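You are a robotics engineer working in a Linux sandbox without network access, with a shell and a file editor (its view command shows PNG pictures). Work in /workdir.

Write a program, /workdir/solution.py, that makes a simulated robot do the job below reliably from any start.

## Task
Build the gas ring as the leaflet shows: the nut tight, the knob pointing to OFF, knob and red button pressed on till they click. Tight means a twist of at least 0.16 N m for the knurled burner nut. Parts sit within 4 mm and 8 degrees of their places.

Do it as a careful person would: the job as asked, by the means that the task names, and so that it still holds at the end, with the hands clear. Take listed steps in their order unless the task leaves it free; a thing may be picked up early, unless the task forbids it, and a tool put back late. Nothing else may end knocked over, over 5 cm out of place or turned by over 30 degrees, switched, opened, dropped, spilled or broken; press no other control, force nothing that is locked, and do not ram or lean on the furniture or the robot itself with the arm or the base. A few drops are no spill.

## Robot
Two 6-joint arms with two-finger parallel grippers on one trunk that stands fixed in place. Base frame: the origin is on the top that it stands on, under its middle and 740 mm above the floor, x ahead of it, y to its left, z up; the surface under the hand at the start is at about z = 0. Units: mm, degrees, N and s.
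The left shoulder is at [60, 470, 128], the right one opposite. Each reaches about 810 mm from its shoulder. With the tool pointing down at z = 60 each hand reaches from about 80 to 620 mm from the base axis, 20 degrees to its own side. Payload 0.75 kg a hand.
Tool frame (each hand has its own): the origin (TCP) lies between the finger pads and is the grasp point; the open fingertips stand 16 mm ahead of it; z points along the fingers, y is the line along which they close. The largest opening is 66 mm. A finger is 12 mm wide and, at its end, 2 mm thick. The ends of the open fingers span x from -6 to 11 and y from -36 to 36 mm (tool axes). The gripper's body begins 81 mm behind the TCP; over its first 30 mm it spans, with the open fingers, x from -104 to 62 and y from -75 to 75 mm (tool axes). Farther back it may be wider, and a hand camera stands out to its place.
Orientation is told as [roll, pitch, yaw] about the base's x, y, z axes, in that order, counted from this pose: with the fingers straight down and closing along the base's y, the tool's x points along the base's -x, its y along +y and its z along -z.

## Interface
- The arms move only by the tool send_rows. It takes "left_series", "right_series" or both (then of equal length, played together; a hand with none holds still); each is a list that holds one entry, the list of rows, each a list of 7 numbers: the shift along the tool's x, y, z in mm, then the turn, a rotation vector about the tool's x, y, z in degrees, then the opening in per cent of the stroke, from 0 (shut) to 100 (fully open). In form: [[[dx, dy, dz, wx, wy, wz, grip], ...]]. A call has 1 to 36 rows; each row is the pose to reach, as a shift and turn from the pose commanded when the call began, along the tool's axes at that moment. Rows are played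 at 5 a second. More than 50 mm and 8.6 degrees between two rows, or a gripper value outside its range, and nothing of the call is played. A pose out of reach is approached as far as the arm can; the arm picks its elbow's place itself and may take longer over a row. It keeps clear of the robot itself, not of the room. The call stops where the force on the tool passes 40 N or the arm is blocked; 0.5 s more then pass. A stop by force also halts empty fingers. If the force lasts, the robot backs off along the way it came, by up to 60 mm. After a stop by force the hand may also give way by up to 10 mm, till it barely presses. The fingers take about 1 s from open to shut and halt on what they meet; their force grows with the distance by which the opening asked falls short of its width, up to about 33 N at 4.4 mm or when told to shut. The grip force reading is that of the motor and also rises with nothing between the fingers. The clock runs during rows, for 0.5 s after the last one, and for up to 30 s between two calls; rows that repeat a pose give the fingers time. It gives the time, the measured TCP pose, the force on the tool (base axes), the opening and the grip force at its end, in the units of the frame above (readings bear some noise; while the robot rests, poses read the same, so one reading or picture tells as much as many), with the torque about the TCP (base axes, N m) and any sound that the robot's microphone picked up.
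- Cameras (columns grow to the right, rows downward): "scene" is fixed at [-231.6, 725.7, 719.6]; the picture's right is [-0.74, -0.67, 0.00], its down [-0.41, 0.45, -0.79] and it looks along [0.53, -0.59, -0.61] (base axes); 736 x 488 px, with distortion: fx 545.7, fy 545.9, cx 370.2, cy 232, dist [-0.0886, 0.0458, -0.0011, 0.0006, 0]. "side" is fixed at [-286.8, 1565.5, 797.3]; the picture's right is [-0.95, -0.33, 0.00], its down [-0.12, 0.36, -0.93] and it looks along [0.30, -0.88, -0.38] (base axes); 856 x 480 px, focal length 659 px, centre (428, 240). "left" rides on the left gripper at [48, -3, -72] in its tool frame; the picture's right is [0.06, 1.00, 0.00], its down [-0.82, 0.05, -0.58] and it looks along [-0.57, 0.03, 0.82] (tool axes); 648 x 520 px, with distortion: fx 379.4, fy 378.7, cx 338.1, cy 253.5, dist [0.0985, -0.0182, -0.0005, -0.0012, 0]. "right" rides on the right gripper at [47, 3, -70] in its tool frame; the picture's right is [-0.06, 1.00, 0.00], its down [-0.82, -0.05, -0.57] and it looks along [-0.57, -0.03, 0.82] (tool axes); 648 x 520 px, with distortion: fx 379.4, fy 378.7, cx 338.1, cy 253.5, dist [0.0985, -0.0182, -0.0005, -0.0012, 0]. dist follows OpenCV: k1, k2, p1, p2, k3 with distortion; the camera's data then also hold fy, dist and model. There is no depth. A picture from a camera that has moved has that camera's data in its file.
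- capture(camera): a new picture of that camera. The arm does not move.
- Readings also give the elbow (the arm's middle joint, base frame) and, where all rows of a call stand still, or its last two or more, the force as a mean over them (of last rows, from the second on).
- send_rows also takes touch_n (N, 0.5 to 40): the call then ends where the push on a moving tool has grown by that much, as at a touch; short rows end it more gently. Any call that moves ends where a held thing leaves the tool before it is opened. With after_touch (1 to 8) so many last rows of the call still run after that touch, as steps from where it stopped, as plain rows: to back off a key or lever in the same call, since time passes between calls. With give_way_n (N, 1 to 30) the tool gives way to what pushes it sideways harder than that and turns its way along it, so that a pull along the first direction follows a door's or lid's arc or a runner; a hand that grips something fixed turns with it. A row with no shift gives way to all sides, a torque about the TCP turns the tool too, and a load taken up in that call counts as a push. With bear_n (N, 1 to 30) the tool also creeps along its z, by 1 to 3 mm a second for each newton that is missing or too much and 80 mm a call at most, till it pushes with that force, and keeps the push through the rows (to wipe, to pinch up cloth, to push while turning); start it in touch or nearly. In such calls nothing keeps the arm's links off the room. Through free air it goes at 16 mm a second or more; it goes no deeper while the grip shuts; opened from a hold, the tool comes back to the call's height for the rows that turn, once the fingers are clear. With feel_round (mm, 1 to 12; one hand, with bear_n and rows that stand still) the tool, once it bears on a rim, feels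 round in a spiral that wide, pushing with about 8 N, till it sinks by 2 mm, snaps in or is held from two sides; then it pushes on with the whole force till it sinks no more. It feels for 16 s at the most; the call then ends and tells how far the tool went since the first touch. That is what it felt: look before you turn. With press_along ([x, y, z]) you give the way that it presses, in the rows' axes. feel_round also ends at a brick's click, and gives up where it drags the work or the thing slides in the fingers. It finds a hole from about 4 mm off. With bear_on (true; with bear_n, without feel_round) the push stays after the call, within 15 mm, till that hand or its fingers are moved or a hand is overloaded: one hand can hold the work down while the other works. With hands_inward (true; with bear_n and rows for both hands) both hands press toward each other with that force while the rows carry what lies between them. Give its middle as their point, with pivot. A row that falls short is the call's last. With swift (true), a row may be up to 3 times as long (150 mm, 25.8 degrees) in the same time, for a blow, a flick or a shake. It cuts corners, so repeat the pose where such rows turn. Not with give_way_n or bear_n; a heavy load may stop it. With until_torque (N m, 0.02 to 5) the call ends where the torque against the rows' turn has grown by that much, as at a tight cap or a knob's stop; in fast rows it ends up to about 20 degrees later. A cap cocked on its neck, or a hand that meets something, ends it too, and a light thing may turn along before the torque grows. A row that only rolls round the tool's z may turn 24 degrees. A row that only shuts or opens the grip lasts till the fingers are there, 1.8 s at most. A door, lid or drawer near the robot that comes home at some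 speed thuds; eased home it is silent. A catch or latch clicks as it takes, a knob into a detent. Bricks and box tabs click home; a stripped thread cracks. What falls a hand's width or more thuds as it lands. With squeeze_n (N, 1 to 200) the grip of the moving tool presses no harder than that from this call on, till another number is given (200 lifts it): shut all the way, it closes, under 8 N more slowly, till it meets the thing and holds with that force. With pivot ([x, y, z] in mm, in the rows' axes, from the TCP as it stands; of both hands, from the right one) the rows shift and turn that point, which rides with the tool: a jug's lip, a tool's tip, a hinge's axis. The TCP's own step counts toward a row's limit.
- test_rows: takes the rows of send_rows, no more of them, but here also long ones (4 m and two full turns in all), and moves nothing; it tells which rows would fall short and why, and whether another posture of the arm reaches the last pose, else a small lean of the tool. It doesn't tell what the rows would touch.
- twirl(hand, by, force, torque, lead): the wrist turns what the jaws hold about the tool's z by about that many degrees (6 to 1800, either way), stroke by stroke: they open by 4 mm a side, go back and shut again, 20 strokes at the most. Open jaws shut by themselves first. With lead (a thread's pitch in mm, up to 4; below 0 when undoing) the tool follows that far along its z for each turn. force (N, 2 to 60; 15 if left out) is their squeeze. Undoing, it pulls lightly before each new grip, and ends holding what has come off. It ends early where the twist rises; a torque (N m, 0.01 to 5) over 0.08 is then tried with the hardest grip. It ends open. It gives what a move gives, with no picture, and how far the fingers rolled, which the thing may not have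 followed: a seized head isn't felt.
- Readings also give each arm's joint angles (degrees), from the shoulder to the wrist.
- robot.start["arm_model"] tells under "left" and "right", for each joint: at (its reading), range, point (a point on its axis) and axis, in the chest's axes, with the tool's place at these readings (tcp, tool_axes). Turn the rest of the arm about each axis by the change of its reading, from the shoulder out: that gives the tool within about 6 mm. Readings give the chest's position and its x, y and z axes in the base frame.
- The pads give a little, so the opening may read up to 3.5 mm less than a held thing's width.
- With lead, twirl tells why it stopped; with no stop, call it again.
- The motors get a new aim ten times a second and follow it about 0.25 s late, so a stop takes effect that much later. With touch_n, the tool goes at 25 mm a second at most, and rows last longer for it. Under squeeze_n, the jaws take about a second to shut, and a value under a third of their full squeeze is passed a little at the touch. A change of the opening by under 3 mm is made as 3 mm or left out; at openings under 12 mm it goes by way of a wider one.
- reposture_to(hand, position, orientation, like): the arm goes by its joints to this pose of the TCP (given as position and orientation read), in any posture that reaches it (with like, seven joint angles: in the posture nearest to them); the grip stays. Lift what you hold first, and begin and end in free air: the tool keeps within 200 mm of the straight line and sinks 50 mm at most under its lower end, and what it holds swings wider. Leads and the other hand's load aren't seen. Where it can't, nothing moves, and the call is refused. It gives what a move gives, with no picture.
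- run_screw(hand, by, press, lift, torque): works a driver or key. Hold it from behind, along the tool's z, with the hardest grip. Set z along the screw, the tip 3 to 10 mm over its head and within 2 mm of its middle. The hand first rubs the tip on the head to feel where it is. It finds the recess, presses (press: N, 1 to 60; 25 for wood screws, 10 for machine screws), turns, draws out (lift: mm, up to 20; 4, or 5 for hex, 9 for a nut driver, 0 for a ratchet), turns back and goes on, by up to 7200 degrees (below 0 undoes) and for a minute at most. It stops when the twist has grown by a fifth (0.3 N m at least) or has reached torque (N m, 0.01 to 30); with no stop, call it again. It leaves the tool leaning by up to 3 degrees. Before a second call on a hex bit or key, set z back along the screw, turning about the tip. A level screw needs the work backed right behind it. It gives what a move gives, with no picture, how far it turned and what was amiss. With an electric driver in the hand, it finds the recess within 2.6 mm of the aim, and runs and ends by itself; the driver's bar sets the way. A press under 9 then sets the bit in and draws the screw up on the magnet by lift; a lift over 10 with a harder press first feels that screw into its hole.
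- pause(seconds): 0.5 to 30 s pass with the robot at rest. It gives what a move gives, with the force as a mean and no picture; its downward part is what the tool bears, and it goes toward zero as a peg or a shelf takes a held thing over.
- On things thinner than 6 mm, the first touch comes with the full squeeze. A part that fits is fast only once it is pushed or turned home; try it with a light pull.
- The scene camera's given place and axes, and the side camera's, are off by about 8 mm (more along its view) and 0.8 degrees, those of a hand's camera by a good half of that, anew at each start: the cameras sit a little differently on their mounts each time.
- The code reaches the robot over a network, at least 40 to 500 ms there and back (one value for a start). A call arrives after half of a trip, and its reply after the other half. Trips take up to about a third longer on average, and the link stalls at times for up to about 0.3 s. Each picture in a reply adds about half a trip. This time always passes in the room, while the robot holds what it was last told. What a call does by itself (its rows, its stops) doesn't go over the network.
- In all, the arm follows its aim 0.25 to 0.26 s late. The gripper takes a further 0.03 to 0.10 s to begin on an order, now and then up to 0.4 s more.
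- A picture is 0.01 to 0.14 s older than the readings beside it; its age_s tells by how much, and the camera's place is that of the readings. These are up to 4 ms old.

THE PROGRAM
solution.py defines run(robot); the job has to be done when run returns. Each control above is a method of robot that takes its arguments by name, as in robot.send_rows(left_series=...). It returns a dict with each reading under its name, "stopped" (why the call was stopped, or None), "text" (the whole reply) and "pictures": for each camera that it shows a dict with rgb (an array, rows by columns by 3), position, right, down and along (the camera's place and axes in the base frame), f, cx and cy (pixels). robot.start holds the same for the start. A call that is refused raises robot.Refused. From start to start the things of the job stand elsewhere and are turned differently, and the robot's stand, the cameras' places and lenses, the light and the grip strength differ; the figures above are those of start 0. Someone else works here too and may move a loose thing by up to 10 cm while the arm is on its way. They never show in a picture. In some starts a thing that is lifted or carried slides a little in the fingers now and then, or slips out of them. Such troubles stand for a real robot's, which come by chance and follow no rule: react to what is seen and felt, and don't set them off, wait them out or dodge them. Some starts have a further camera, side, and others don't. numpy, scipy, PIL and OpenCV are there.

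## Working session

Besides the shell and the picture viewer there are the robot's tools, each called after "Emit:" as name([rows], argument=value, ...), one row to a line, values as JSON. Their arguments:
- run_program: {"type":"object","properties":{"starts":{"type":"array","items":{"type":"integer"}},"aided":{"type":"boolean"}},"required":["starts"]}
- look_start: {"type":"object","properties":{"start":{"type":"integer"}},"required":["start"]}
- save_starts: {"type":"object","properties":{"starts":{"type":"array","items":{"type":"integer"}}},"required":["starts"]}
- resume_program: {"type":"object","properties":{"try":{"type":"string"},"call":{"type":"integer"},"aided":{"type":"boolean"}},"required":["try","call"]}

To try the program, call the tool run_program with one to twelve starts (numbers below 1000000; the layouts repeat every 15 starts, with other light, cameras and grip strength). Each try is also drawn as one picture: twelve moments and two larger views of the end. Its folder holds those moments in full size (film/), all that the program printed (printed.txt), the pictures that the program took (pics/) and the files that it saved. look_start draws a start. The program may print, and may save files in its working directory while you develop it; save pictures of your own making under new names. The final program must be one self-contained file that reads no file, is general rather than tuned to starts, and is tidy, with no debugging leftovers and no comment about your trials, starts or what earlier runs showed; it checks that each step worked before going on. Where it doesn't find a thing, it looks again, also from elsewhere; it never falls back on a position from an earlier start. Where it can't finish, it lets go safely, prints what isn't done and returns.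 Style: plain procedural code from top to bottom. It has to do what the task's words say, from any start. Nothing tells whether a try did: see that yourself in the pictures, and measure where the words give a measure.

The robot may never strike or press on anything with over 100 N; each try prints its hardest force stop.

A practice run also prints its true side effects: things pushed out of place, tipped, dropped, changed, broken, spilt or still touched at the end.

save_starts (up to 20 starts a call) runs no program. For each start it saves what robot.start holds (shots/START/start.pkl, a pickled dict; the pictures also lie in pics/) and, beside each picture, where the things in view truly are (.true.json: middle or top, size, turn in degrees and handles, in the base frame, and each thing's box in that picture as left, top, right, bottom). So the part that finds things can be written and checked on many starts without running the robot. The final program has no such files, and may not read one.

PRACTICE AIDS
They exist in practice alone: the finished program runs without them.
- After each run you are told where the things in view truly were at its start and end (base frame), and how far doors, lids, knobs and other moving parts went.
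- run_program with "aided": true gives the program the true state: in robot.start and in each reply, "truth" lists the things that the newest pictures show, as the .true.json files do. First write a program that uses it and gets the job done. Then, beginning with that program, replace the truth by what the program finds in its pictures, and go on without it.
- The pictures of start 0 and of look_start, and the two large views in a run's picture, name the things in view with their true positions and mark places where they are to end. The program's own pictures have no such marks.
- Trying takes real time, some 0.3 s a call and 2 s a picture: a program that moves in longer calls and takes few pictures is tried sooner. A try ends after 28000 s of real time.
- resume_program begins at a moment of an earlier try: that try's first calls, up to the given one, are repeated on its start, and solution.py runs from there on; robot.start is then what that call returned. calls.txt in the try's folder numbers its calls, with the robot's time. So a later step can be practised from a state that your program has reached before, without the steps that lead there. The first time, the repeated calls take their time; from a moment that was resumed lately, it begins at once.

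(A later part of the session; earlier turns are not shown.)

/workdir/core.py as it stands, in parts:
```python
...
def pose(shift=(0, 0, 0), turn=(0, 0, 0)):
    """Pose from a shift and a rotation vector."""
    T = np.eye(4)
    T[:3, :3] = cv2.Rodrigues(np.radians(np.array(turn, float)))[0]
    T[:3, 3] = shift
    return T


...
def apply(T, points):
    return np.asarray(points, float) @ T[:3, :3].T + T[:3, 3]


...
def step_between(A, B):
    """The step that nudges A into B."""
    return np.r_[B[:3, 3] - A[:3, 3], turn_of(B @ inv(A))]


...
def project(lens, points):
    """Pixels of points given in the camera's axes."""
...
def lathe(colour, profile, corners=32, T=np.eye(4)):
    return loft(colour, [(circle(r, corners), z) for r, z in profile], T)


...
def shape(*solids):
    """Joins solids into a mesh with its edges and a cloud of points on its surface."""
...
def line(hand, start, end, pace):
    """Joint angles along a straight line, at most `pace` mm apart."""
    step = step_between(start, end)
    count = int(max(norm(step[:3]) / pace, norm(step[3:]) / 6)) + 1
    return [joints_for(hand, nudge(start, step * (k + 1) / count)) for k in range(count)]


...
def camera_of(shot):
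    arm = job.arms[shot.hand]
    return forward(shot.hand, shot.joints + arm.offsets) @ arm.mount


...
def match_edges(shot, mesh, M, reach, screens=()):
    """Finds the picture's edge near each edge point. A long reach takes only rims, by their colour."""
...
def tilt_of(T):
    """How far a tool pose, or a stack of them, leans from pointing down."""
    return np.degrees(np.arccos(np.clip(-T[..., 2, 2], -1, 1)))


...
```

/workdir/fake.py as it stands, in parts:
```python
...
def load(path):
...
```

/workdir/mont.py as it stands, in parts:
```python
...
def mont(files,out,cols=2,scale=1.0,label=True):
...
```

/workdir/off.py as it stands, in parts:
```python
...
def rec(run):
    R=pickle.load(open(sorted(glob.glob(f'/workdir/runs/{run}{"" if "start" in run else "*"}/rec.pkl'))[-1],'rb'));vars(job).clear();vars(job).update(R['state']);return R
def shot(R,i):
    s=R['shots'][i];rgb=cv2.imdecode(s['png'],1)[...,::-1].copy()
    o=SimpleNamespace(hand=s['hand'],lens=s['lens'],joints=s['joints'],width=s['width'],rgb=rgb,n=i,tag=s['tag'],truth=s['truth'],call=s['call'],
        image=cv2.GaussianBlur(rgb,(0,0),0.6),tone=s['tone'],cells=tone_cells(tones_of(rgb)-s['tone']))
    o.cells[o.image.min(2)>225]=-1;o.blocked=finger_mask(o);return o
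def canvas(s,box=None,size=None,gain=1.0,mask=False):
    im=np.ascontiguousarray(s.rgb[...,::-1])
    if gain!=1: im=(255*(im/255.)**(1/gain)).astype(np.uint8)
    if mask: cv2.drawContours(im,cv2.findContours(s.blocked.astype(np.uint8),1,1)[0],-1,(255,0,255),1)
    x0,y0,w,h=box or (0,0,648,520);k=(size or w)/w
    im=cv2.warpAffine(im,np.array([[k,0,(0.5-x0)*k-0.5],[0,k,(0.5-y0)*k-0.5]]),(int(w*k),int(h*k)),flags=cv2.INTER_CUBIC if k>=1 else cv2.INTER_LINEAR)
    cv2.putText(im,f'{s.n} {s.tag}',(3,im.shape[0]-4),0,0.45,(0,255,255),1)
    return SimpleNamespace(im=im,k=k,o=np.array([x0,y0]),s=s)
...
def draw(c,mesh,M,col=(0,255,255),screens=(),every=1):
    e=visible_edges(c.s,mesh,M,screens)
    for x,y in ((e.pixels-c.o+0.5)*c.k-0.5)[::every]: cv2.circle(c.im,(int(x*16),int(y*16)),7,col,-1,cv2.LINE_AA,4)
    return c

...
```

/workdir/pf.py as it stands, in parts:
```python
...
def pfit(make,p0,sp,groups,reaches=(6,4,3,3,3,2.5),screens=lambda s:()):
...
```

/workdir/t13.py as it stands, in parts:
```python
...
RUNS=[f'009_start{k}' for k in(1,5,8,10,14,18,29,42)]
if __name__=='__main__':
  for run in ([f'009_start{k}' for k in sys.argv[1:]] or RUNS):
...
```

View /workdir/v/a.png

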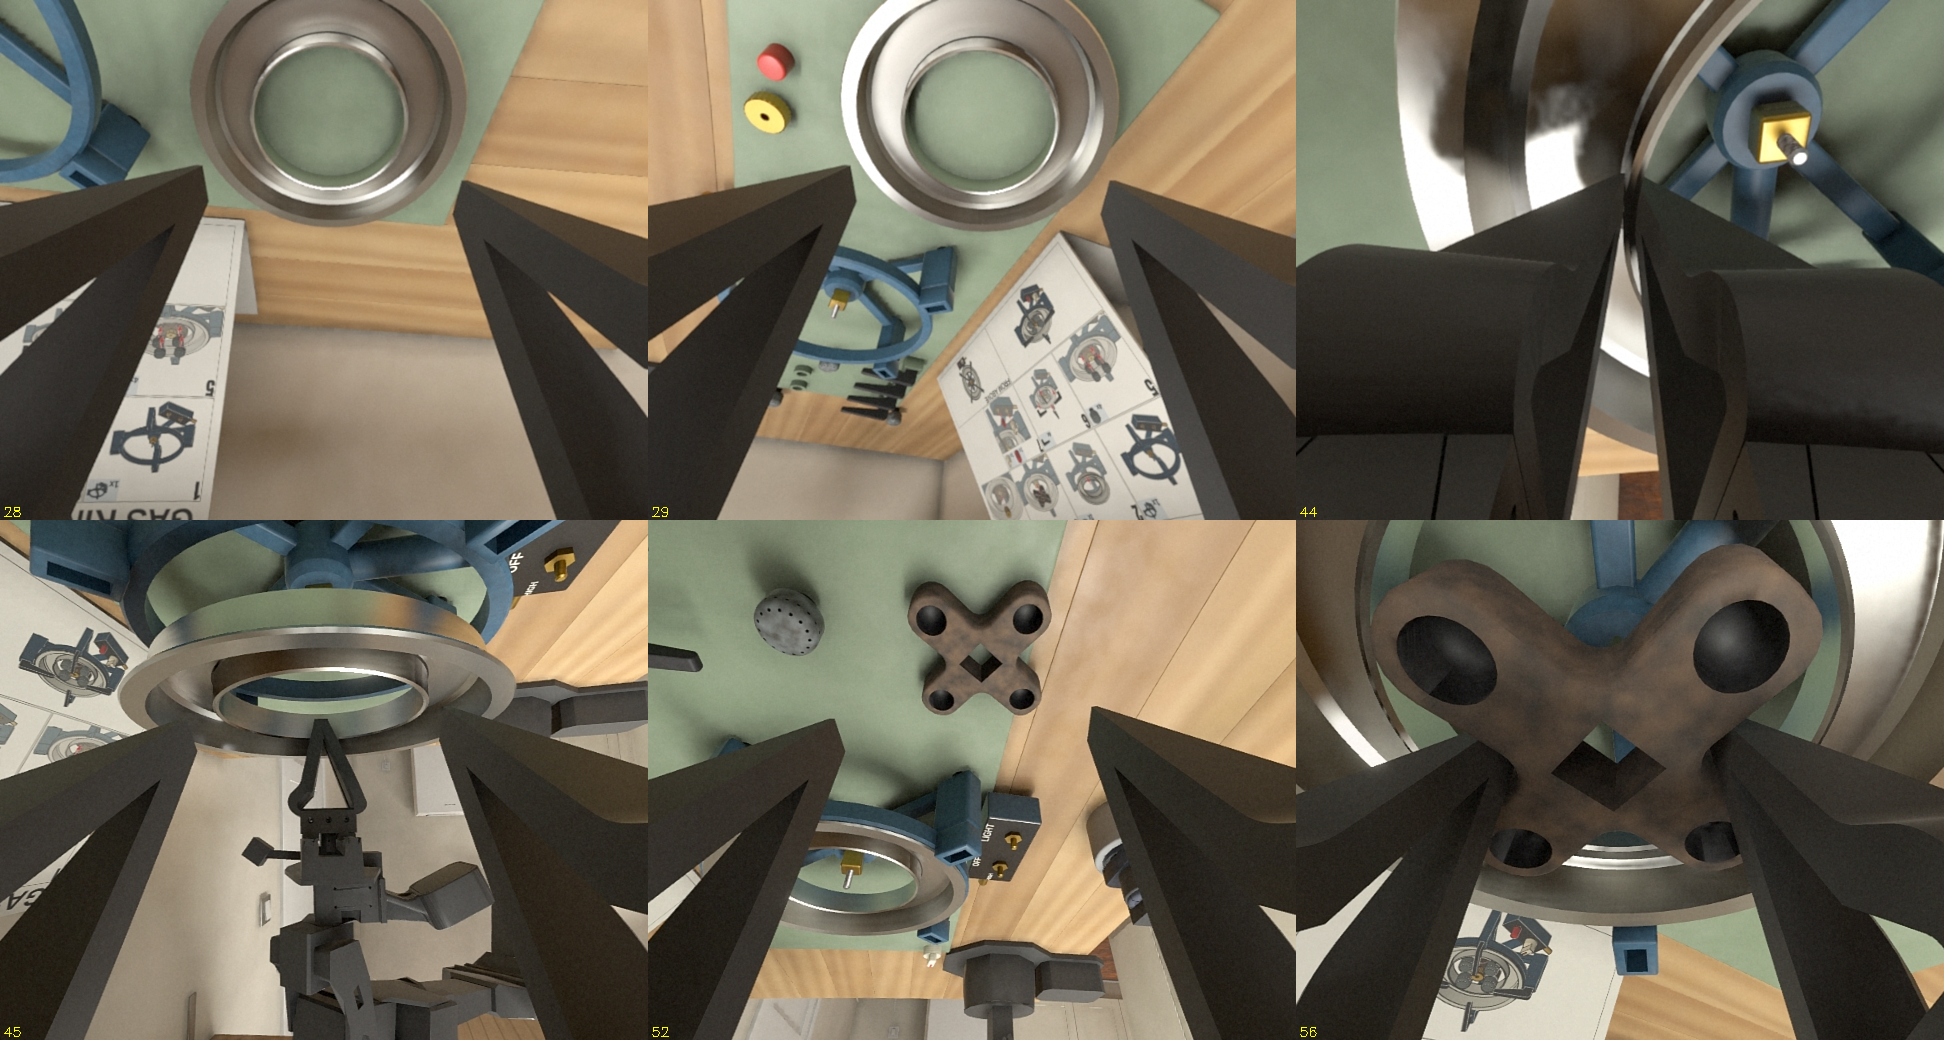

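```bash
cd /workdir && export OMP_NUM_THREADS=1 && cat > t25.py <<'E'
from pf import *
R=rec('027_start28')
ck=pickle.load(open('runs/027_start28/ck_0.pkl','rb'))
job.mat=ck['mat'];stand=ck['stand']
W=job.mat@pose((-307,-20,-8))
for i in range(24,60):
    s=R['shots'][i];t=[(x['centre'],x['tilt']) for x in (s['truth'] or []) if x['name']=='steel drip ring']
    print(i,s['hand'],round(s['width']),t)
E
python t25.py; grep -n "drip\|sight" runs/027_start28/log.txt | head -30
```

```text
24 right 66 [([342.0, 285.0, 21.0], 0)]
25 right 66 [([342.0, 285.0, 21.0], 0)]
26 right 66 [([342.0, 285.0, 21.0], 0)]
27 right 66 [([342.0, 285.0, 21.0], 0)]
28 left 66 [([342.0, 285.0, 21.0], 0)]
29 left 66 [([342.0, 285.0, 21.0], 0)]
30 left 66 [([342.0, 285.0, 21.0], 0)]
31 left 19 [([342.0, 285.0, 21.0], 0)]
32 left 2 [([285.0, 32.0, 118.0], 2)]
33 right 66 [([285.0, 32.0, 118.0], 2)]
34 left 2 [([281.0, 30.0, 100.0], 5)]
35 right 66 [([281.0, 30.0, 100.0], 5)]
36 left 3 [([280.0, 30.0, 82.0], 6)]
37 right 66 [([280.0, 30.0, 82.0], 6)]
38 left 66 [([280.0, 30.0, 82.0], 6)]
39 right 66 [([280.0, 30.0, 82.0], 6)]
40 left 66 [([280.0, 30.0, 82.0], 6)]
41 left 66 [([280.0, 30.0, 82.0], 6)]
42 left 66 [([280.0, 30.0, 82.0], 6)]
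43 left 19 [([280.0, 30.0, 82.0], 6)]
44 left 2 [([280.0, 30.0, 119.0], 1)]
45 right 66 [([280.0, 30.0, 119.0], 1)]
46 left 2 [([279.0, 30.0, 102.0], 2)]
47 right 66 [([279.0, 30.0, 102.0], 2)]
48 left 2 [([279.0, 31.0, 74.0], 2)]
49 right 66 [([279.0, 31.0, 74.0], 2)]
50 left 66 [([279.0, 33.0, 70.0], 0)]
51 right 66 [([279.0, 33.0, 70.0], 0)]
52 right 66 [([279.0, 33.0, 70.0], 0)]
53 right 66 [([279.0, 33.0, 70.0], 0)]
54 right 66 [([279.0, 33.0, 70.0], 0)]
55 right 66 [([279.0, 33.0, 70.0], 0)]
56 right 52 [([279.0, 33.0, 70.0], 0)]
57 left 66 [([279.0, 33.0, 70.0], 0)]
58 right 52 [([279.0, 33.0, 70.0], 0)]
59 left 66 [([279.0, 33.0, 70.0], 0)]
2:[93]#28 inspect drip ring [339.1 283.8 7.6] 0.63 0.73 0.79
3:[93]#29 inspect drip ring [339.1 283.8 7.6] 0.63 0.73 0.79
9:[115] sight [32, 33] [ 0.5 0.4 2.4 -3.5 0.2 -0. ] [-0.76 -0.36 -0.13] [-1.6 -1.3 -0.8 -0.1 -0.1 -0.2] [0.36 0.36 0.56 0.71] [183 571 176 500] miss [ 3.7 2.1 51.9 -2.7 0.4 0. ]
11:[119] sight [34, 35] [ 1.5 -0.2 -1. -0.4 0. -0. ] [-0.3 0.02 0.08] [ 0.34 0.27 -0.18 -0.02 0.06 -0.25] [0.4 0.45 0.51 0.65] [167 651 173 318] miss [ 1.5 0.9 31.4 3. -1.1 -0. ]
17:[126] sight [36, 37] [-0.1 -0. 2.8 -3. -1.9 0.1] [-0.08 0.98 0.92] [-0. 0.8 1.4 0.1 -0.2 0.1] [0.37 0.29 0.55 0.7 ] [186 590 189 305] miss [-0.5 -2. 2.8 -2.3 2.7 -0.1]
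19:[132] sight [38, 39] [-3.3 -0.5 -1.2 -5. 1.8 0.4] [0.24 0.69 0.62] [ 0.2 -0.4 0.42 0.07 -0.05 0.17] [0.46 0.41 0.51 0.54] [315 564 688 739] miss [-3.9 -1.7 5.1 -7.5 1.9 -0. ]
21:Setback: the drip ring is not seen to sit in its place.
23:[143]#40 inspect drip ring [275.3 27.9 70. ] 7.37 0.54 0.64
24:[143]#41 inspect drip ring [275.3 27.9 70. ] 7.37 0.54 0.64
30:[164] sight [44, 45] [ 1.9 0.2 0.4 -0.6 -0. -0. ] [-0.34 -0.2 0.62] [-0.1 -0.3 0.5 0.03 -0.04 -0.08] [0.59 0.4 0.52 0.7 ] [174 594 188 505] miss [ 2. -0.7 50.7 -0.5 0.3 -0. ]
32:[167] sight [46, 47] [ 0.05 0.26 0.15 -0.26 -0.16 0.03] [-0.66 -0.07 0.65] [-0.3 -0.17 0.53 -0.02 -0.06 -0.08] [0.63 0.38 0.51 0.71] [176 641 176 329] miss [ 0.7 -0.2 33.4 0.5 0.2 0. ]
37:[176] sight [48, 49] [ 0.09 -0.02 -0.75 -0.62 -0.19 0.11] [-0.1 1.3 1.1] [ 0. 0.9 1.5 0. -0.2 -0.1] [0.54 0.42 0.47 0.73] [175 584 208 321] miss [ 1.4 -0.3 2. -0.8 0.4 -0. ]
39:[182] sight [50, 51] [-0.4 0.7 1.2 -1.8 -0.5 -0.2] [-0.37 -0.19 0.51] [ 0.01 -0.84 0.08 0.09 -0.07 0.27] [0.54 0.43 0.51 0.59] [360 609 674 750] miss [ 0.5 -0.5 2.2 -2.5 1.2 -0. ]
49:[211] sight [56, 57] [-0.7 -0. -0.1 -0.3 -1.1 -0.1] [-0.37 -0.71 -0.44] [ 0.38 0.08 0.85 -0.09 -0.09 0.43] [0.64 0.81 0.82 0.61] [647 397 192 325] miss [-0.8 -0.8 38.5 -0. 0.2 0.1]
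51:[215] sight [58, 59] [ 0.02 -0.03 -0.04 -0.36 -0.03 -0.12] [-0.22 -0.57 -0.2 ] [-0.4 0.1 1.3 -0. -0.1 -0.1] [0.66 0.8 0.69 0.53] [647 310 212 309] miss [-0. -0.9 25.1 -0.3 0.1 0.4]
56:[224] sight [60, 61] [ 0.02 -0.02 0.11 -0.44 0.02 -0.1 ] [-0.19 0.1 -0.23] [-0.58 0.34 0.82 -0. 0. -0.17] [0.62 0.91 0.59 0.6 ] [606 97 254 271] miss [ 0.89 -0.03 -0.17 -0.08 -0.17 0.06]
58:[230] sight [62, 63] [-0.33 -0.4 0.12 -0.05 -0.07 -0.01] [ 0.22 -0.26 -0.6 ] [ 0.88 0.06 0.43 -0.01 -0. 0.12] [0.83 0.92 0.52 0.57] [769 302 438 338] miss [ 0.53 -0.14 0.13 0.01 -0.19 -0.05]
68:[258] sight [68, 69] [-0.29 0.07 -0.64 -0.21 -0.38 -0.01] [0.27 0.44 0.5 ] [ 0.11 -0.06 0.5 0.02 -0.12 -0.06] [0.83 0.71 0.65 0.68] [229 65 83 296] miss [-0.9 1.9 35.6 1.3 0.2 -0. ]
70:[261] sight [70, 71] [ 0.07 0.05 -0.2 -0.17 0.11 -0.02] [0.07 0.35 0.85] [-0.4 -0.12 1.01 0.04 -0.19 -0.03] [0.8 0.77 0.67 0.7 ] [226 64 81 301] miss [ 1. -0.1 23.4 0. 0.1 0. ]
74:[265] sight [72, 73] [ 0.1 0.1 -0.5 0.1 1.4 -0.1] [0.1 0.5 1.2] [-0.5 0. 1.6 0.1 -0.3 -0. ] [0.86 0.47 0.62 0.66] [232 62 93 288] miss [0.4 0.3 5.5 0. 1.6 0. ]
76:[271] sight [74, 75] [-0.1 -0.1 0.5 -2.3 -1.8 0.5] [0.35 0.51 0.68] [ 0.51 0.05 0.73 0.05 -0.13 0.03] [0.75 0.84 0.66 0.68] [169 106 207 304] miss [-0.1 0.3 5.9 2.3 -0.5 0. ]
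111:[360] sight [86] [ 0.3 -0.2 1.7 0.3 0.1 -0. ] [0. 0. 0.] [-1. 0.5 1.4 -0.1 -0.1 0. ] [0.91 0.66] [168 221] miss [ 1. -0.1 -2.7 2.5 -0.1 0. ]
122:[391] sight [91, 92] [ 0.1 0. 0.2 -0.5 1.3 -0.1] [0.4 0.19 0.89] [ 0.46 -0.32 0.06 0.05 -0.01 0.25] [0.94 0.76 0.94 0.86] [151 85 178 208] miss [ 1. -0.3 46.8 0.1 -1.8 0. ]
124:[397] sight [93, 94] [ 0.09 -0.03 -0.22 -0.61 0.67 -0.18] [0.47 0.17 0.68] [-0.11 0.1 -0.02 0.07 -0.02 -0.07] [0.95 0.71 0.78 0.87] [136 79 168 211] miss [-0.1 -1.1 20.9 -0.5 -0.4 -0. ]
129:[407] sight [95, 96] [ 0.08 0. -0.17 -0.33 -0.4 -0.08] [0.25 0.39 0.64] [-0.5 0.67 -0.09 0.07 0.06 0.51] [0.93 0.55 0.74 0.71] [149 53 167 177] miss [ 0.4 -0.3 1.7 -0.1 0.2 0. ]
131:[413] sight [97, 98] [ 0.44 0. 0.89 -0.11 0.97 -0.43] [ 0.51 -0.04 0.61] [ 0.88 -0.43 0.13 0.07 -0.02 -0.25] [0.98 0.74 0.84 0.7 ] [ 95 72 541 214] miss [ 0.54 0.04 0.81 -0.34 -0.64 -0. ]
141:[456] sight [103, 104] [-0.38 -0.1 -0.09 0.22 -0.65 -0.05] [0.16 0.1 0.29] [-0.3 -1.1 0. 0. 0. 0. ] [0.94 0.59 0.84 0.85] [173 70 163 149] miss [-0. -0.9 38.4 -0.2 0. -0. ]
143:[460] sight [105, 106] [-0.04 -0.1 0.16 0.02 -0. -0.03] [-0.13 0.36 0.22] [-0.21 0.44 -0.42 -0.01 0.08 -0.39] [0.9 0.7 0.68 0.82] [172 67 149 131] miss [-0.4 -0.2 22.2 0.1 0.3 0. ]
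148:[468] sight [107, 108] [-0.01 -0.09 -0.15 0.13 0.93 -0.01] [-0.13 0.61 0.37] [ 0.71 -0.18 0.13 -0.04 0.12 -0.66] [0.87 0.96 0.61 0.92] [128 27 112 97] miss [ 0.69 0.18 0.22 -0.91 -0.24 0. ]
150:[474] sight [109, 110] [ 0.4 -0.2 -0.8 -0.2 -2. 0.1] [0.12 0.18 0.43] [ 0.13 -0.42 -0.02 -0.1 0.03 0.07] [0.82 0.9 0.57 0.75] [125 49 188 152] miss [ 0.7 0.6 1. 1.2 -0.1 0. ]
```

```bash
cd /workdir && export OMP_NUM_THREADS=1 && cat > t25.py <<'E'
from pf import *
R=rec('027_start28')
ck=pickle.load(open('runs/027_start28/ck_0.pkl','rb'))
job.mat=ck['mat'];stand=ck['stand']
W=job.mat@pose((-307,-20,-8))
def make(p):
    ri,rj,hi,ro,h,t,rw,rt=p
    return shape(lathe("steel",[(ri,0),(rw,0),(rw,h-t),(ro,h-t),(ro,h),(rt,h),(rt,3),(rj,3),(rj,hi),(ri,hi),(ri,0)],72))
groups=[]
for ids in ((28,29,30),(44,45),(46,47),(48,49),(50,51),(52,53,57,59)):
    ss=[shot(R,i) for i in ids];t=[t for t in ss[-1].truth if t['name']=='steel drip ring'][0]
    groups.append((pose(apply(W,t['centre'])-(0,0,13)),ss))
for hi in (20,23,26):
  for rw in (94,96):
    p,Ts=pfit(make,[56,59,hi,104,26,2.5,rw,rw-3],[3]*8,groups,reaches=(6,5,4,3,3,2.5),screens=lambda s:[(STAND,inv(camera_of(s))@stand)])
    m=make(p);ag=[]
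    for T,(_,ss) in zip(Ts,groups):
        for s in ss:
            e=match_edges(s,m,inv(camera_of(s))@T,3,[(STAND,inv(camera_of(s))@stand)]);ag.append(np.mean(e.found&(np.abs(e.offsets)<1.2)))
    print(hi,rw,np.array(ag),np.mean(ag),[round(180-tilt_of(T),1) for T in Ts],[round(T[2,3],1) for T in Ts])
    pickle.dump((p,Ts),open(f'v/ring{hi}_{rw}.pkl','wb'))
E
python t25.py
```

```text
p [ 59.99  60.85  19.31 104.84  26.11   2.5   93.37  94.51] mad 0.6405504340569637 6055
20 94 [0.79 0.72 0.56 0.35 0.5  0.29 0.54 0.21 0.82 0.46 0.57 0.88 0.55 0.67 0.7 ] 0.5745864632195876 [np.float64(0.7), np.float64(0.4), np.float64(0.9), np.float64(2.7), np.float64(0.9), np.float64(0.1)] [np.float64(6.2), np.float64(106.4), np.float64(89.6), np.float64(60.7), np.float64(57.4), np.float64(57.5)]
p [ 60.26  60.36  19.18 105.13  26.04   2.42  93.45  94.89] mad 0.5872841103489694 6133
20 96 [0.81 0.8  0.55 0.38 0.5  0.34 0.54 0.49 0.37 0.72 0.51 0.81 0.48 0.63 0.65] 0.5711158766206751 [np.float64(0.6), np.float64(0.2), np.float64(0.7), np.float64(0.8), np.float64(0.8), np.float64(0.2)] [np.float64(5.8), np.float64(106.3), np.float64(89.3), np.float64(61.1), np.float64(57.3), np.float64(57.3)]
p [ 58.74  61.04  19.73 104.95  25.14   2.34  94.06  94.45] mad 0.7001799734315437 5754
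23 94 [0.74 0.73 0.54 0.33 0.48 0.31 0.48 0.2  0.62 0.41 0.6  0.78 0.57 0.59 0.62] 0.5340092602311501 [np.float64(0.5), np.float64(0.6), np.float64(0.9), np.float64(2.0), np.float64(1.1), np.float64(0.2)] [np.float64(7.5), np.float64(106.9), np.float64(90.1), np.float64(61.1), np.float64(58.4), np.float64(58.3)]
p [ 58.78  60.22  20.32 105.33  25.14   2.33  94.15  94.93] mad 0.7085133467206641 5812
23 96 [0.75 0.78 0.52 0.32 0.44 0.26 0.44 0.31 0.44 0.61 0.58 0.8  0.51 0.63 0.65] 0.536753284438036 [np.float64(0.3), np.float64(0.5), np.float64(0.8), np.float64(1.5), np.float64(0.8), np.float64(0.2)] [np.float64(6.8), np.float64(106.2), np.float64(89.2), np.float64(61.9), np.float64(57.8), np.float64(58.2)]
p [ 57.14  60.25  23.07 105.09  25.42   2.44  94.02  94.74] mad 0.6459750666843185 5505
26 94 [0.74 0.74 0.54 0.21 0.46 0.26 0.43 0.08 0.53 0.65 0.48 0.71 0.47 0.62 0.64] 0.5044528931312681 [np.float64(0.5), np.float64(0.4), np.float64(0.8), np.float64(1.9), np.float64(0.7), np.float64(0.2)] [np.float64(6.9), np.float64(107.2), np.float64(88.6), np.float64(60.5), np.float64(57.7), np.float64(58.0)]
p [ 57.08  60.1   23.05 105.14  25.29   2.37  94.04  94.81] mad 0.6715837077879044 5539
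26 96 [0.73 0.75 0.55 0.22 0.43 0.32 0.44 0.35 0.46 0.68 0.5  0.72 0.46 0.62 0.62] 0.522976932632805 [np.float64(0.3), np.float64(0.3), np.float64(0.8), np.float64(1.2), np.float64(0.6), np.float64(0.2)] [np.float64(7.0), np.float64(107.2), np.float64(88.3), np.float64(61.5), np.float64(57.7), np.float64(58.1)]
```

```bash
cd /workdir && export OMP_NUM_THREADS=1 && cat >> t25.py <<'E'
E
cat > t26.py <<'E'
from pf import *
R=rec('027_start28')
out=[]
for i,box in ((45,(100,50,430,215)),(47,(60,40,520,260)),(49,(60,40,520,260)),(51,(60,40,520,260)),(44,(80,0,420,210)),(30,(0,0,648,324))):
    s=shot(R,i);out.append(canvas(s,box,960,1.4).im)
mont(out,'v/a.png',2)
E
python t26.py
```

```text
(no output)
```

View /workdir/v/a.png

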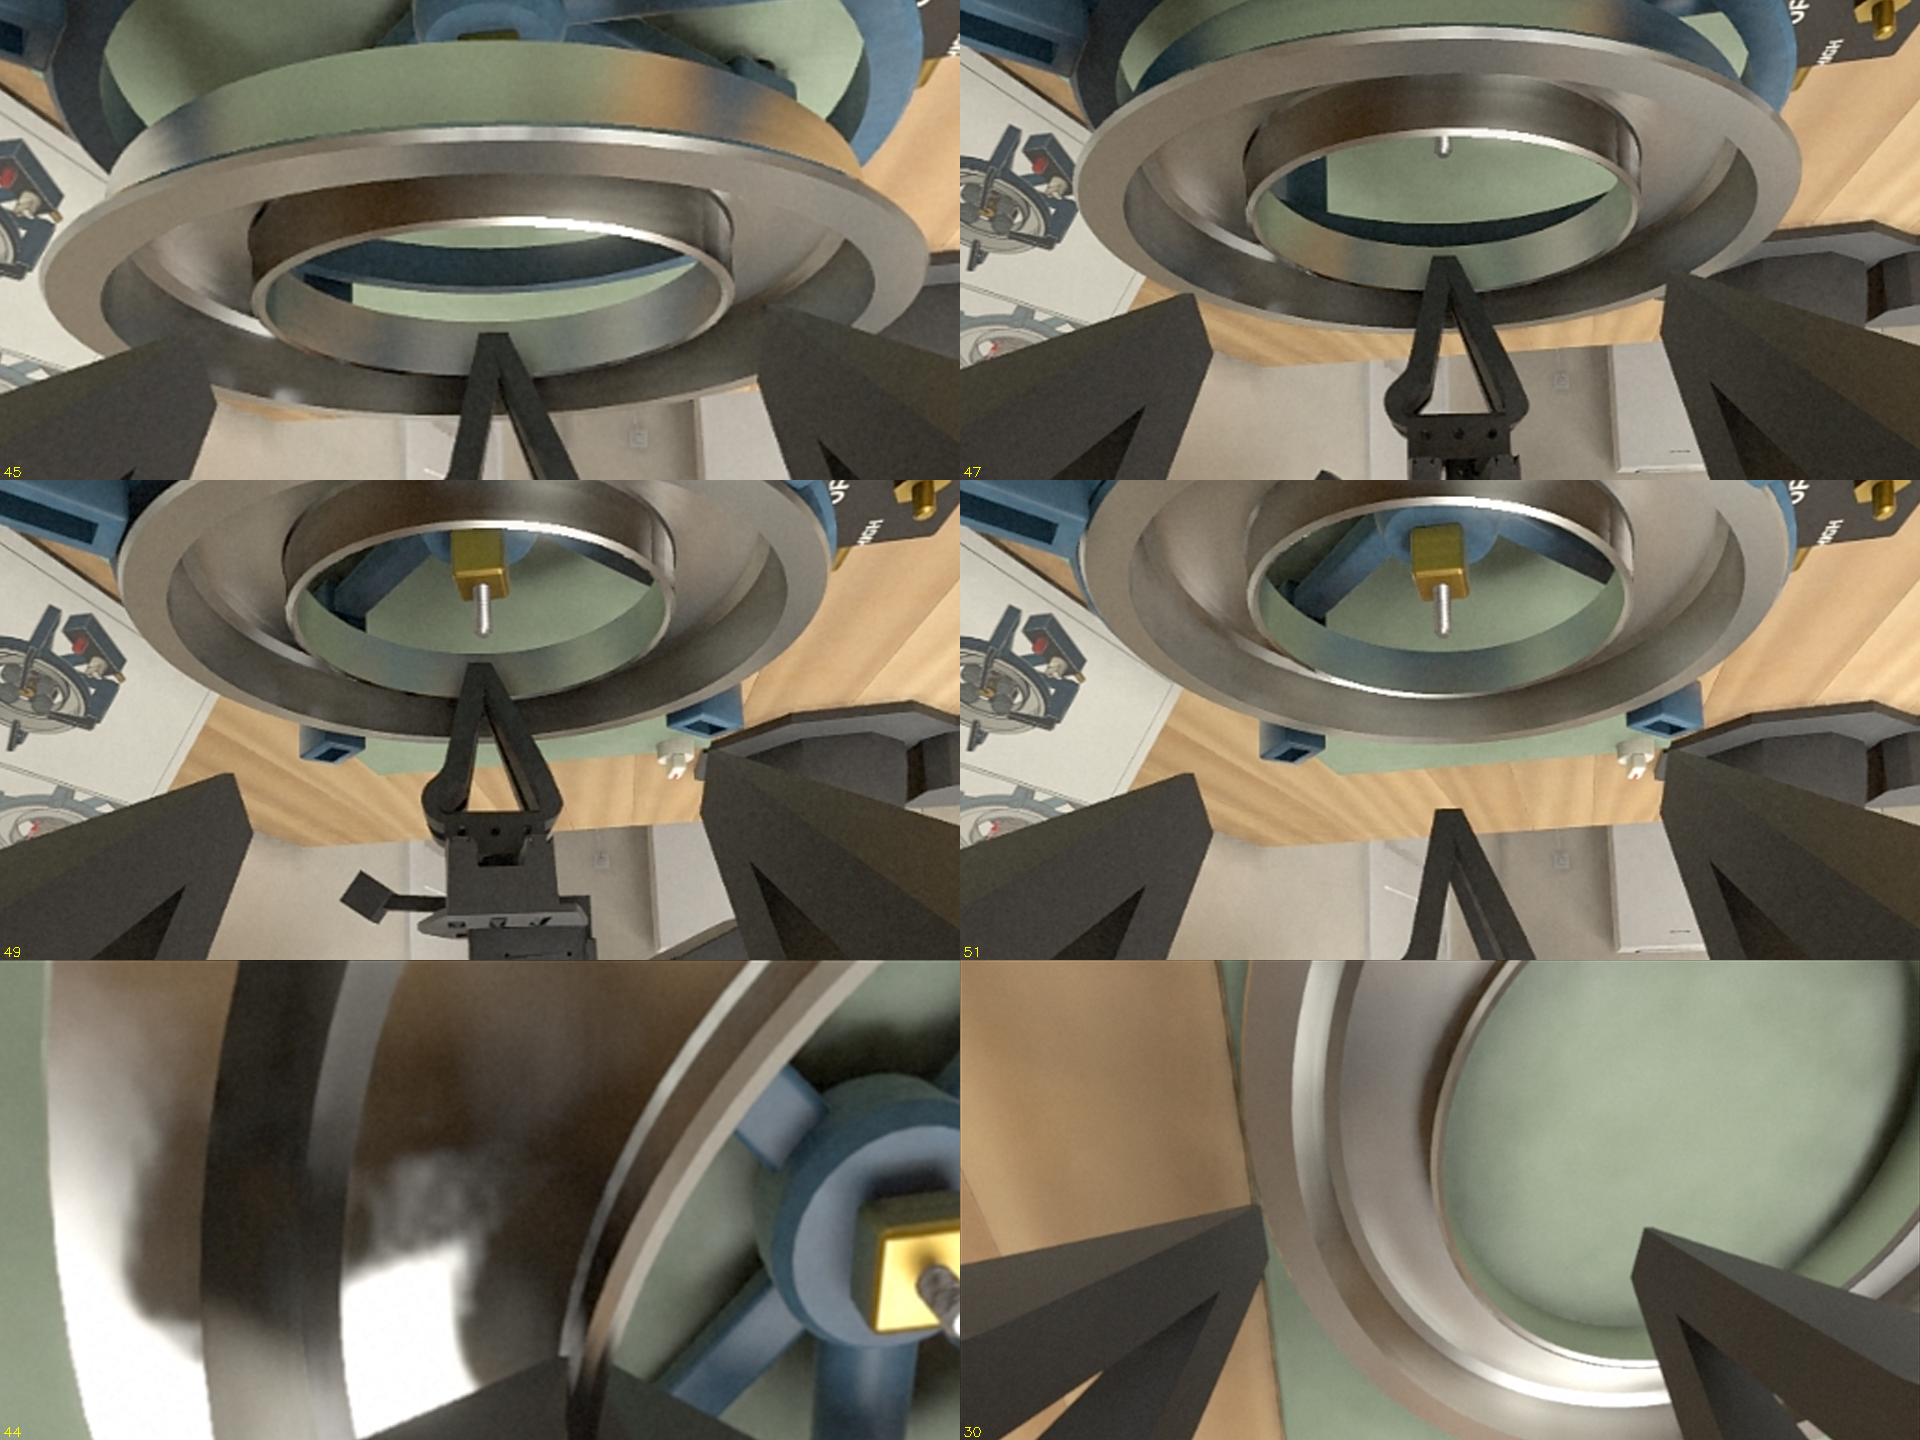

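```bash
cd /workdir && export OMP_NUM_THREADS=1 && cat > t26.py <<'E'
from pf import *
R=rec('027_start28')
ck=pickle.load(open('runs/027_start28/ck_0.pkl','rb'))
job.mat=ck['mat'];stand=ck['stand']
W=job.mat@pose((-307,-20,-8))
def hough(s,T,rs,zs,sector=None):
    g=cv2.GaussianBlur(s.rgb.astype(np.float32)**0.6,(0,0),0.7);G=np.sqrt((cv2.Sobel(g,5,1,0)**2+cv2.Sobel(g,5,0,1)**2).sum(2));G=np.minimum(G,12)*~s.blocked
    M=inv(camera_of(s))@T;a=np.radians(np.arange(0,360,3.))
    P=np.stack(np.broadcast_arrays(rs[None,:,None]*np.cos(a),rs[None,:,None]*np.sin(a),zs[:,None,None]),-1)
    u=project(s.lens,apply(M,P)).astype(np.float32).reshape(-1,len(a),2)
    v=np.concatenate([cv2.remap(G.astype(np.float32),u[k:k+30000],None,1) for k in range(0,len(u),30000)])
    return v.mean(1).reshape(len(zs),len(rs))
rs=np.arange(50,110,0.25);zs=np.arange(34,-6,-0.25)
def show(H,txt):
    H=(H-H.min())/(H.max()-H.min());im=cv2.cvtColor(cv2.resize((H**1.5*255).astype(np.uint8),None,fx=3,fy=3),8)
    for r in range(50,110,5): x=int((r-50)*12);cv2.line(im,(x,0),(x,8),(0,255,0));cv2.putText(im,str(r),(x,20),0,0.35,(0,255,0))
    for z in range(-5,34,5): y=int((34-z)*12);cv2.line(im,(0,y),(8,y),(0,255,0));cv2.putText(im,str(z),(10,y+3),0,0.35,(0,255,0))
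    cv2.putText(im,txt,(600,470),0,0.5,(0,255,255));return im
if __name__=='__main__':
  out=[]
  for ids in ((28,29),(45,),(51,),(52,)):
    ss=[shot(R,i) for i in ids];t=[t for t in ss[-1].truth if t['name']=='steel drip ring'][0]
    T=pose(apply(W,t['centre'])-(0,0,13));out.append(show(sum(hough(s,T,rs,zs) for s in ss),str(ids)))
  mont(out,'v/a.png',2)
E
python t26.py
```

```text
(no output)
```

View /workdir/v/a.png

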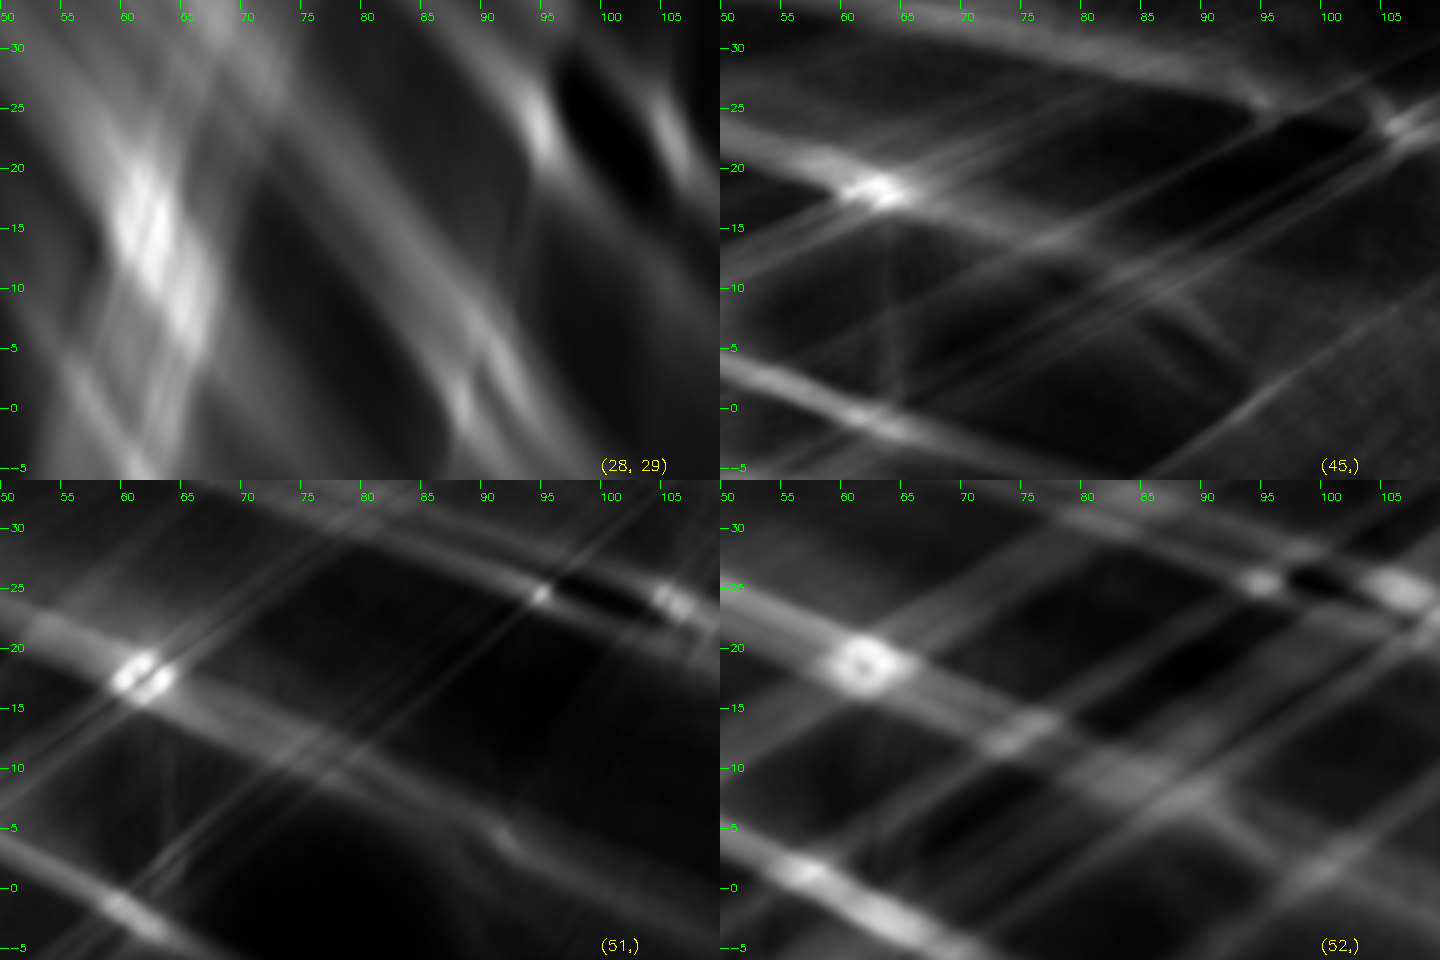

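```bash
cd /workdir && export OMP_NUM_THREADS=1 && cat > t25.py <<'E'
from pf import *
R=rec('027_start28')
ck=pickle.load(open('runs/027_start28/ck_0.pkl','rb'))
job.mat=ck['mat'];stand=ck['stand']
W=job.mat@pose((-307,-20,-8))
def make(p):
    ri0,ri,rj,hi,rk,ro,h,ro2,h2,rb,rt,ht,rw,zw,rf,zf=p
    return shape(lathe("steel",[(ri0,0),(rb,0),(rb+2,h2),(ro2,h2),(ro,h),(rt,ht),(rw,zw),(rf,zf),(rk,zf),(rj,hi),(ri,hi),(ri0,0)],72))
groups=[]
for ids in ((28,29,30),(44,45),(46,47),(48,49),(50,51),(52,53,57,59)):
    ss=[shot(R,i) for i in ids];t=[t for t in ss[-1].truth if t['name']=='steel drip ring'][0]
    groups.append((pose(apply(W,t['centre'])-(0,0,13)),ss))
p,Ts=pfit(make,[60,60,63,19,64,105,25.5,106,23.5,95,95,25.5,92,5.5,88,2],[2]*16,groups,reaches=(6,5,4,3,3,2.5,2.5),screens=lambda s:[(STAND,inv(camera_of(s))@stand)])
m=make(p);ag=[];out=[]
for T,(_,ss) in zip(Ts,groups):
    for s in ss:
        e=match_edges(s,m,inv(camera_of(s))@T,3,[(STAND,inv(camera_of(s))@stand)]);ag.append(np.mean(e.found&(np.abs(e.offsets)<1.2)))
        if s.n in(45,51,44,30): out.append(draw(canvas(s,(0,0,648,324),960,1.4),m,inv(camera_of(s))@T,(0,255,0)).im)
print(np.array(ag),np.mean(ag),np.array([180-tilt_of(T) for T in Ts]),np.array([T[2,3] for T in Ts]))
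mont(out,'v/a.png',2)
E
python t25.py
```

```text
p [ 59.92  60.22  63.06  18.91  63.31 105.98  24.91 105.76  25.3   93.19  94.76  26.18  91.82   5.82  88.25   2.67] mad 0.5280472101178926 6800
[0.86 0.92 0.48 0.53 0.66 0.39 0.66 0.38 0.85 0.67 0.62 0.79 0.63 0.76 0.78] 0.6661638105412935 [0.33 0.7  1.25 2.13 0.54 0.38] [  6.31 105.55  88.64  60.04  56.31  57.64]
```

View /workdir/v/a.png

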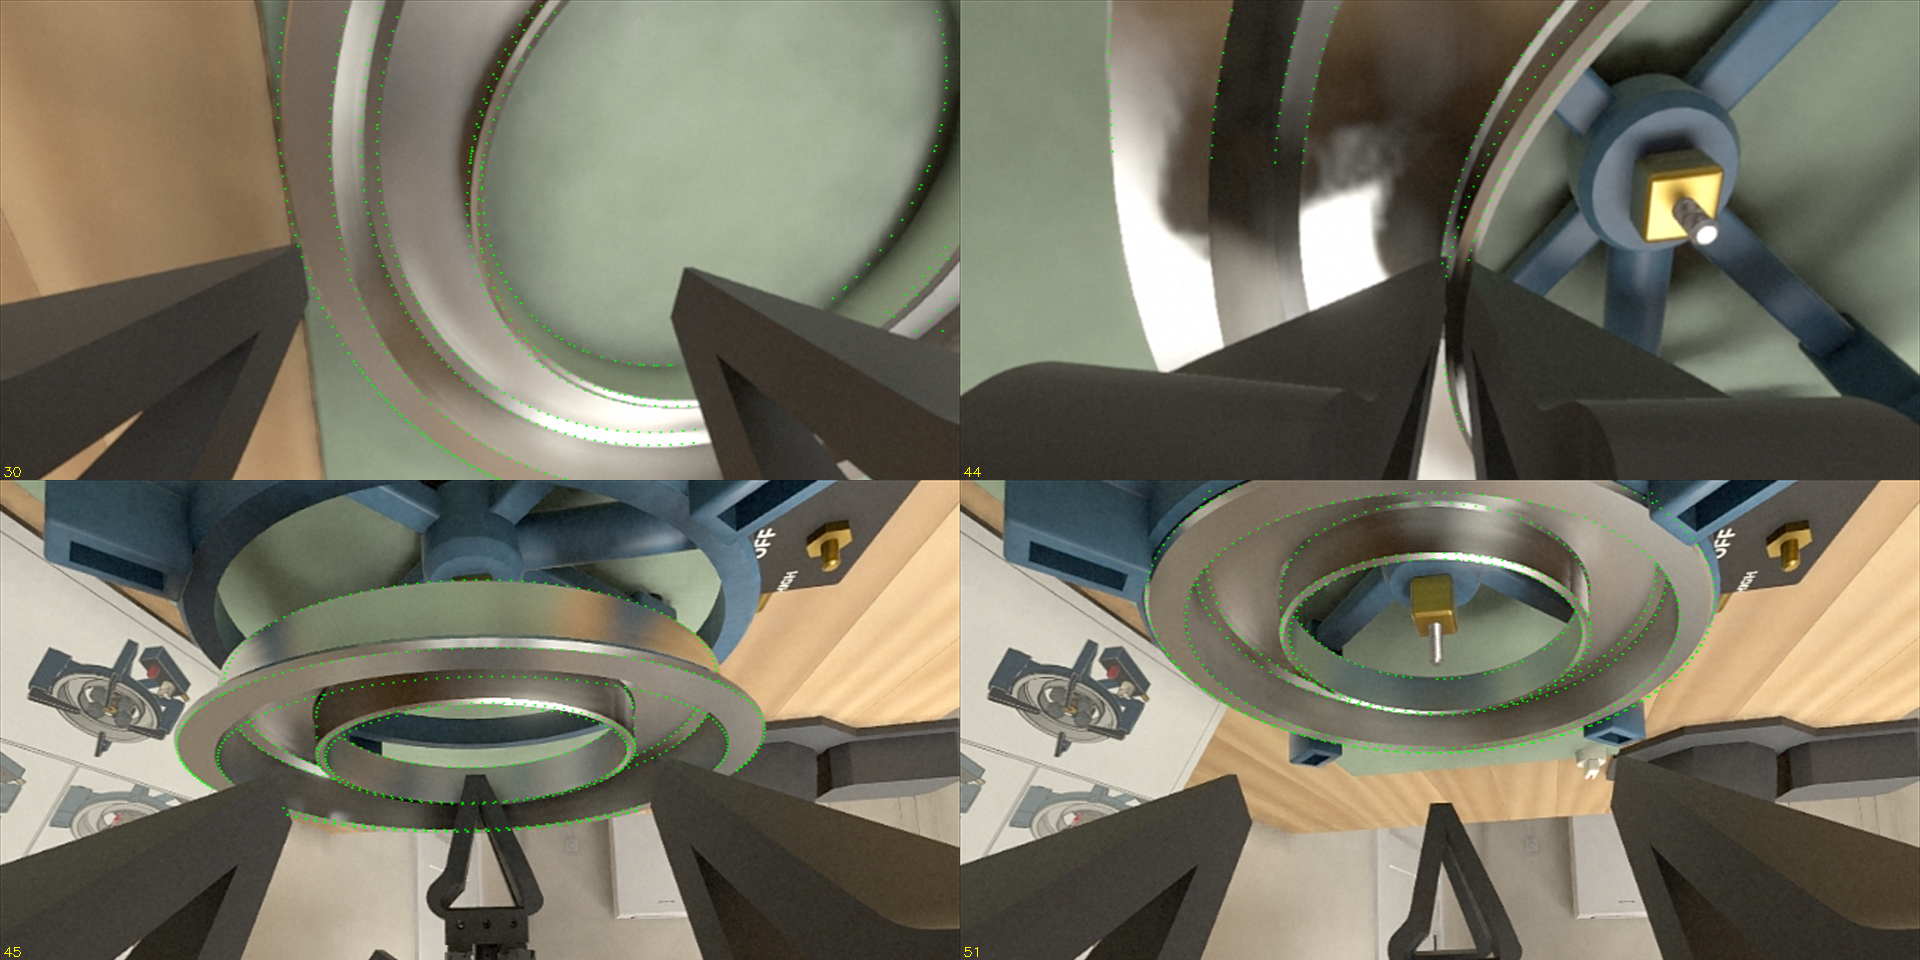

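```bash
cd /workdir && export OMP_NUM_THREADS=1 && cat > t25.py <<'E'
from pf import *
R=rec('027_start28')
ck=pickle.load(open('runs/027_start28/ck_0.pkl','rb'))
job.mat=ck['mat'];stand=ck['stand']
W=job.mat@pose((-307,-20,-8))
def make(p):
    ri,rj,hi,ro,h2,rb,rt,rw,zw,rf,zf,ro2,h3=p
    return shape(lathe("steel",[(ri,0),(rb,0),(rb+2,h2),(ro,h2),(ro2,h3),(rt,26),(rw,zw),(rf,zf),(rj,zf),(rj,hi),(ri,hi),(ri,0)],72))
groups=[]
for i in (28,29,30,44,45,46,47,48,49,50,51,52,53,57,59):
    s=shot(R,i);t=[t for t in s.truth if t['name']=='steel drip ring'][0]
    groups.append((pose(apply(W,t['centre'])-(0,0,13)),[s]))
p,Ts=pfit(make,[60,63,19,106,23,93.3,94.8,91.8,5.8,88.2,2.7,105.5,25.5],[0.02,2,2,0.02,2,2,2,2,2,2,2,2,2],groups,reaches=(8,6,5,4,3,3,2.5,2.5),screens=lambda s:[(STAND,inv(camera_of(s))@stand)])
m=make(p);ag=[];out=[]
for T,(T0,ss) in zip(Ts,groups):
    for s in ss:
        e=match_edges(s,m,inv(camera_of(s))@T,3,[(STAND,inv(camera_of(s))@stand)]);print(s.n,round(np.mean(e.found&(np.abs(e.offsets)<1.2)),2),step_between(T0,T))
E
python t25.py
```

```text
p [ 60.04  63.21  18.91 105.98  24.42  92.49  94.86  92.01   5.92  88.51   2.7  105.04  26.09] mad 0.1824228068021388 7128
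28 0.9 [-0.13  0.65 -1.49 -0.02 -0.09  1.33]
29 0.91 [-0.83  0.67 -2.16  0.26 -0.07 -1.08]
30 0.89 [-2.14  0.02  0.26 -0.25  0.4  -0.64]
44 0.86 [-0.88  0.21  2.66 -0.01 -0.42 -2.16]
45 0.83 [-0.3   0.03 -0.72  0.95 -0.63  0.6 ]
46 0.65 [-2.95  0.97 -0.79  1.74  0.54 -4.41]
47 0.82 [-0.48  0.42 -0.81  1.49 -0.93 -0.26]
48 0.82 [-1.39 -0.08  2.42 -3.18  0.11 -2.05]
49 0.84 [-0.17 -0.46 -0.95 -2.45 -0.11 -1.17]
50 0.9 [-0.6  -0.65  1.39 -0.56 -0.2   0.98]
51 0.86 [-0.05 -0.67 -1.19 -0.12 -0.22 -2.06]
52 0.86 [-0.67 -0.12 -0.29 -0.08 -0.17 -2.74]
53 0.88 [ 1.52  2.06  0.29  0.24 -0.28 -2.27]
57 0.77 [-1.27 -1.11  0.42 -0.14  0.11 -0.67]
59 0.8 [-1.19 -1.12  0.44 -0.15  0.11 -0.61]
```

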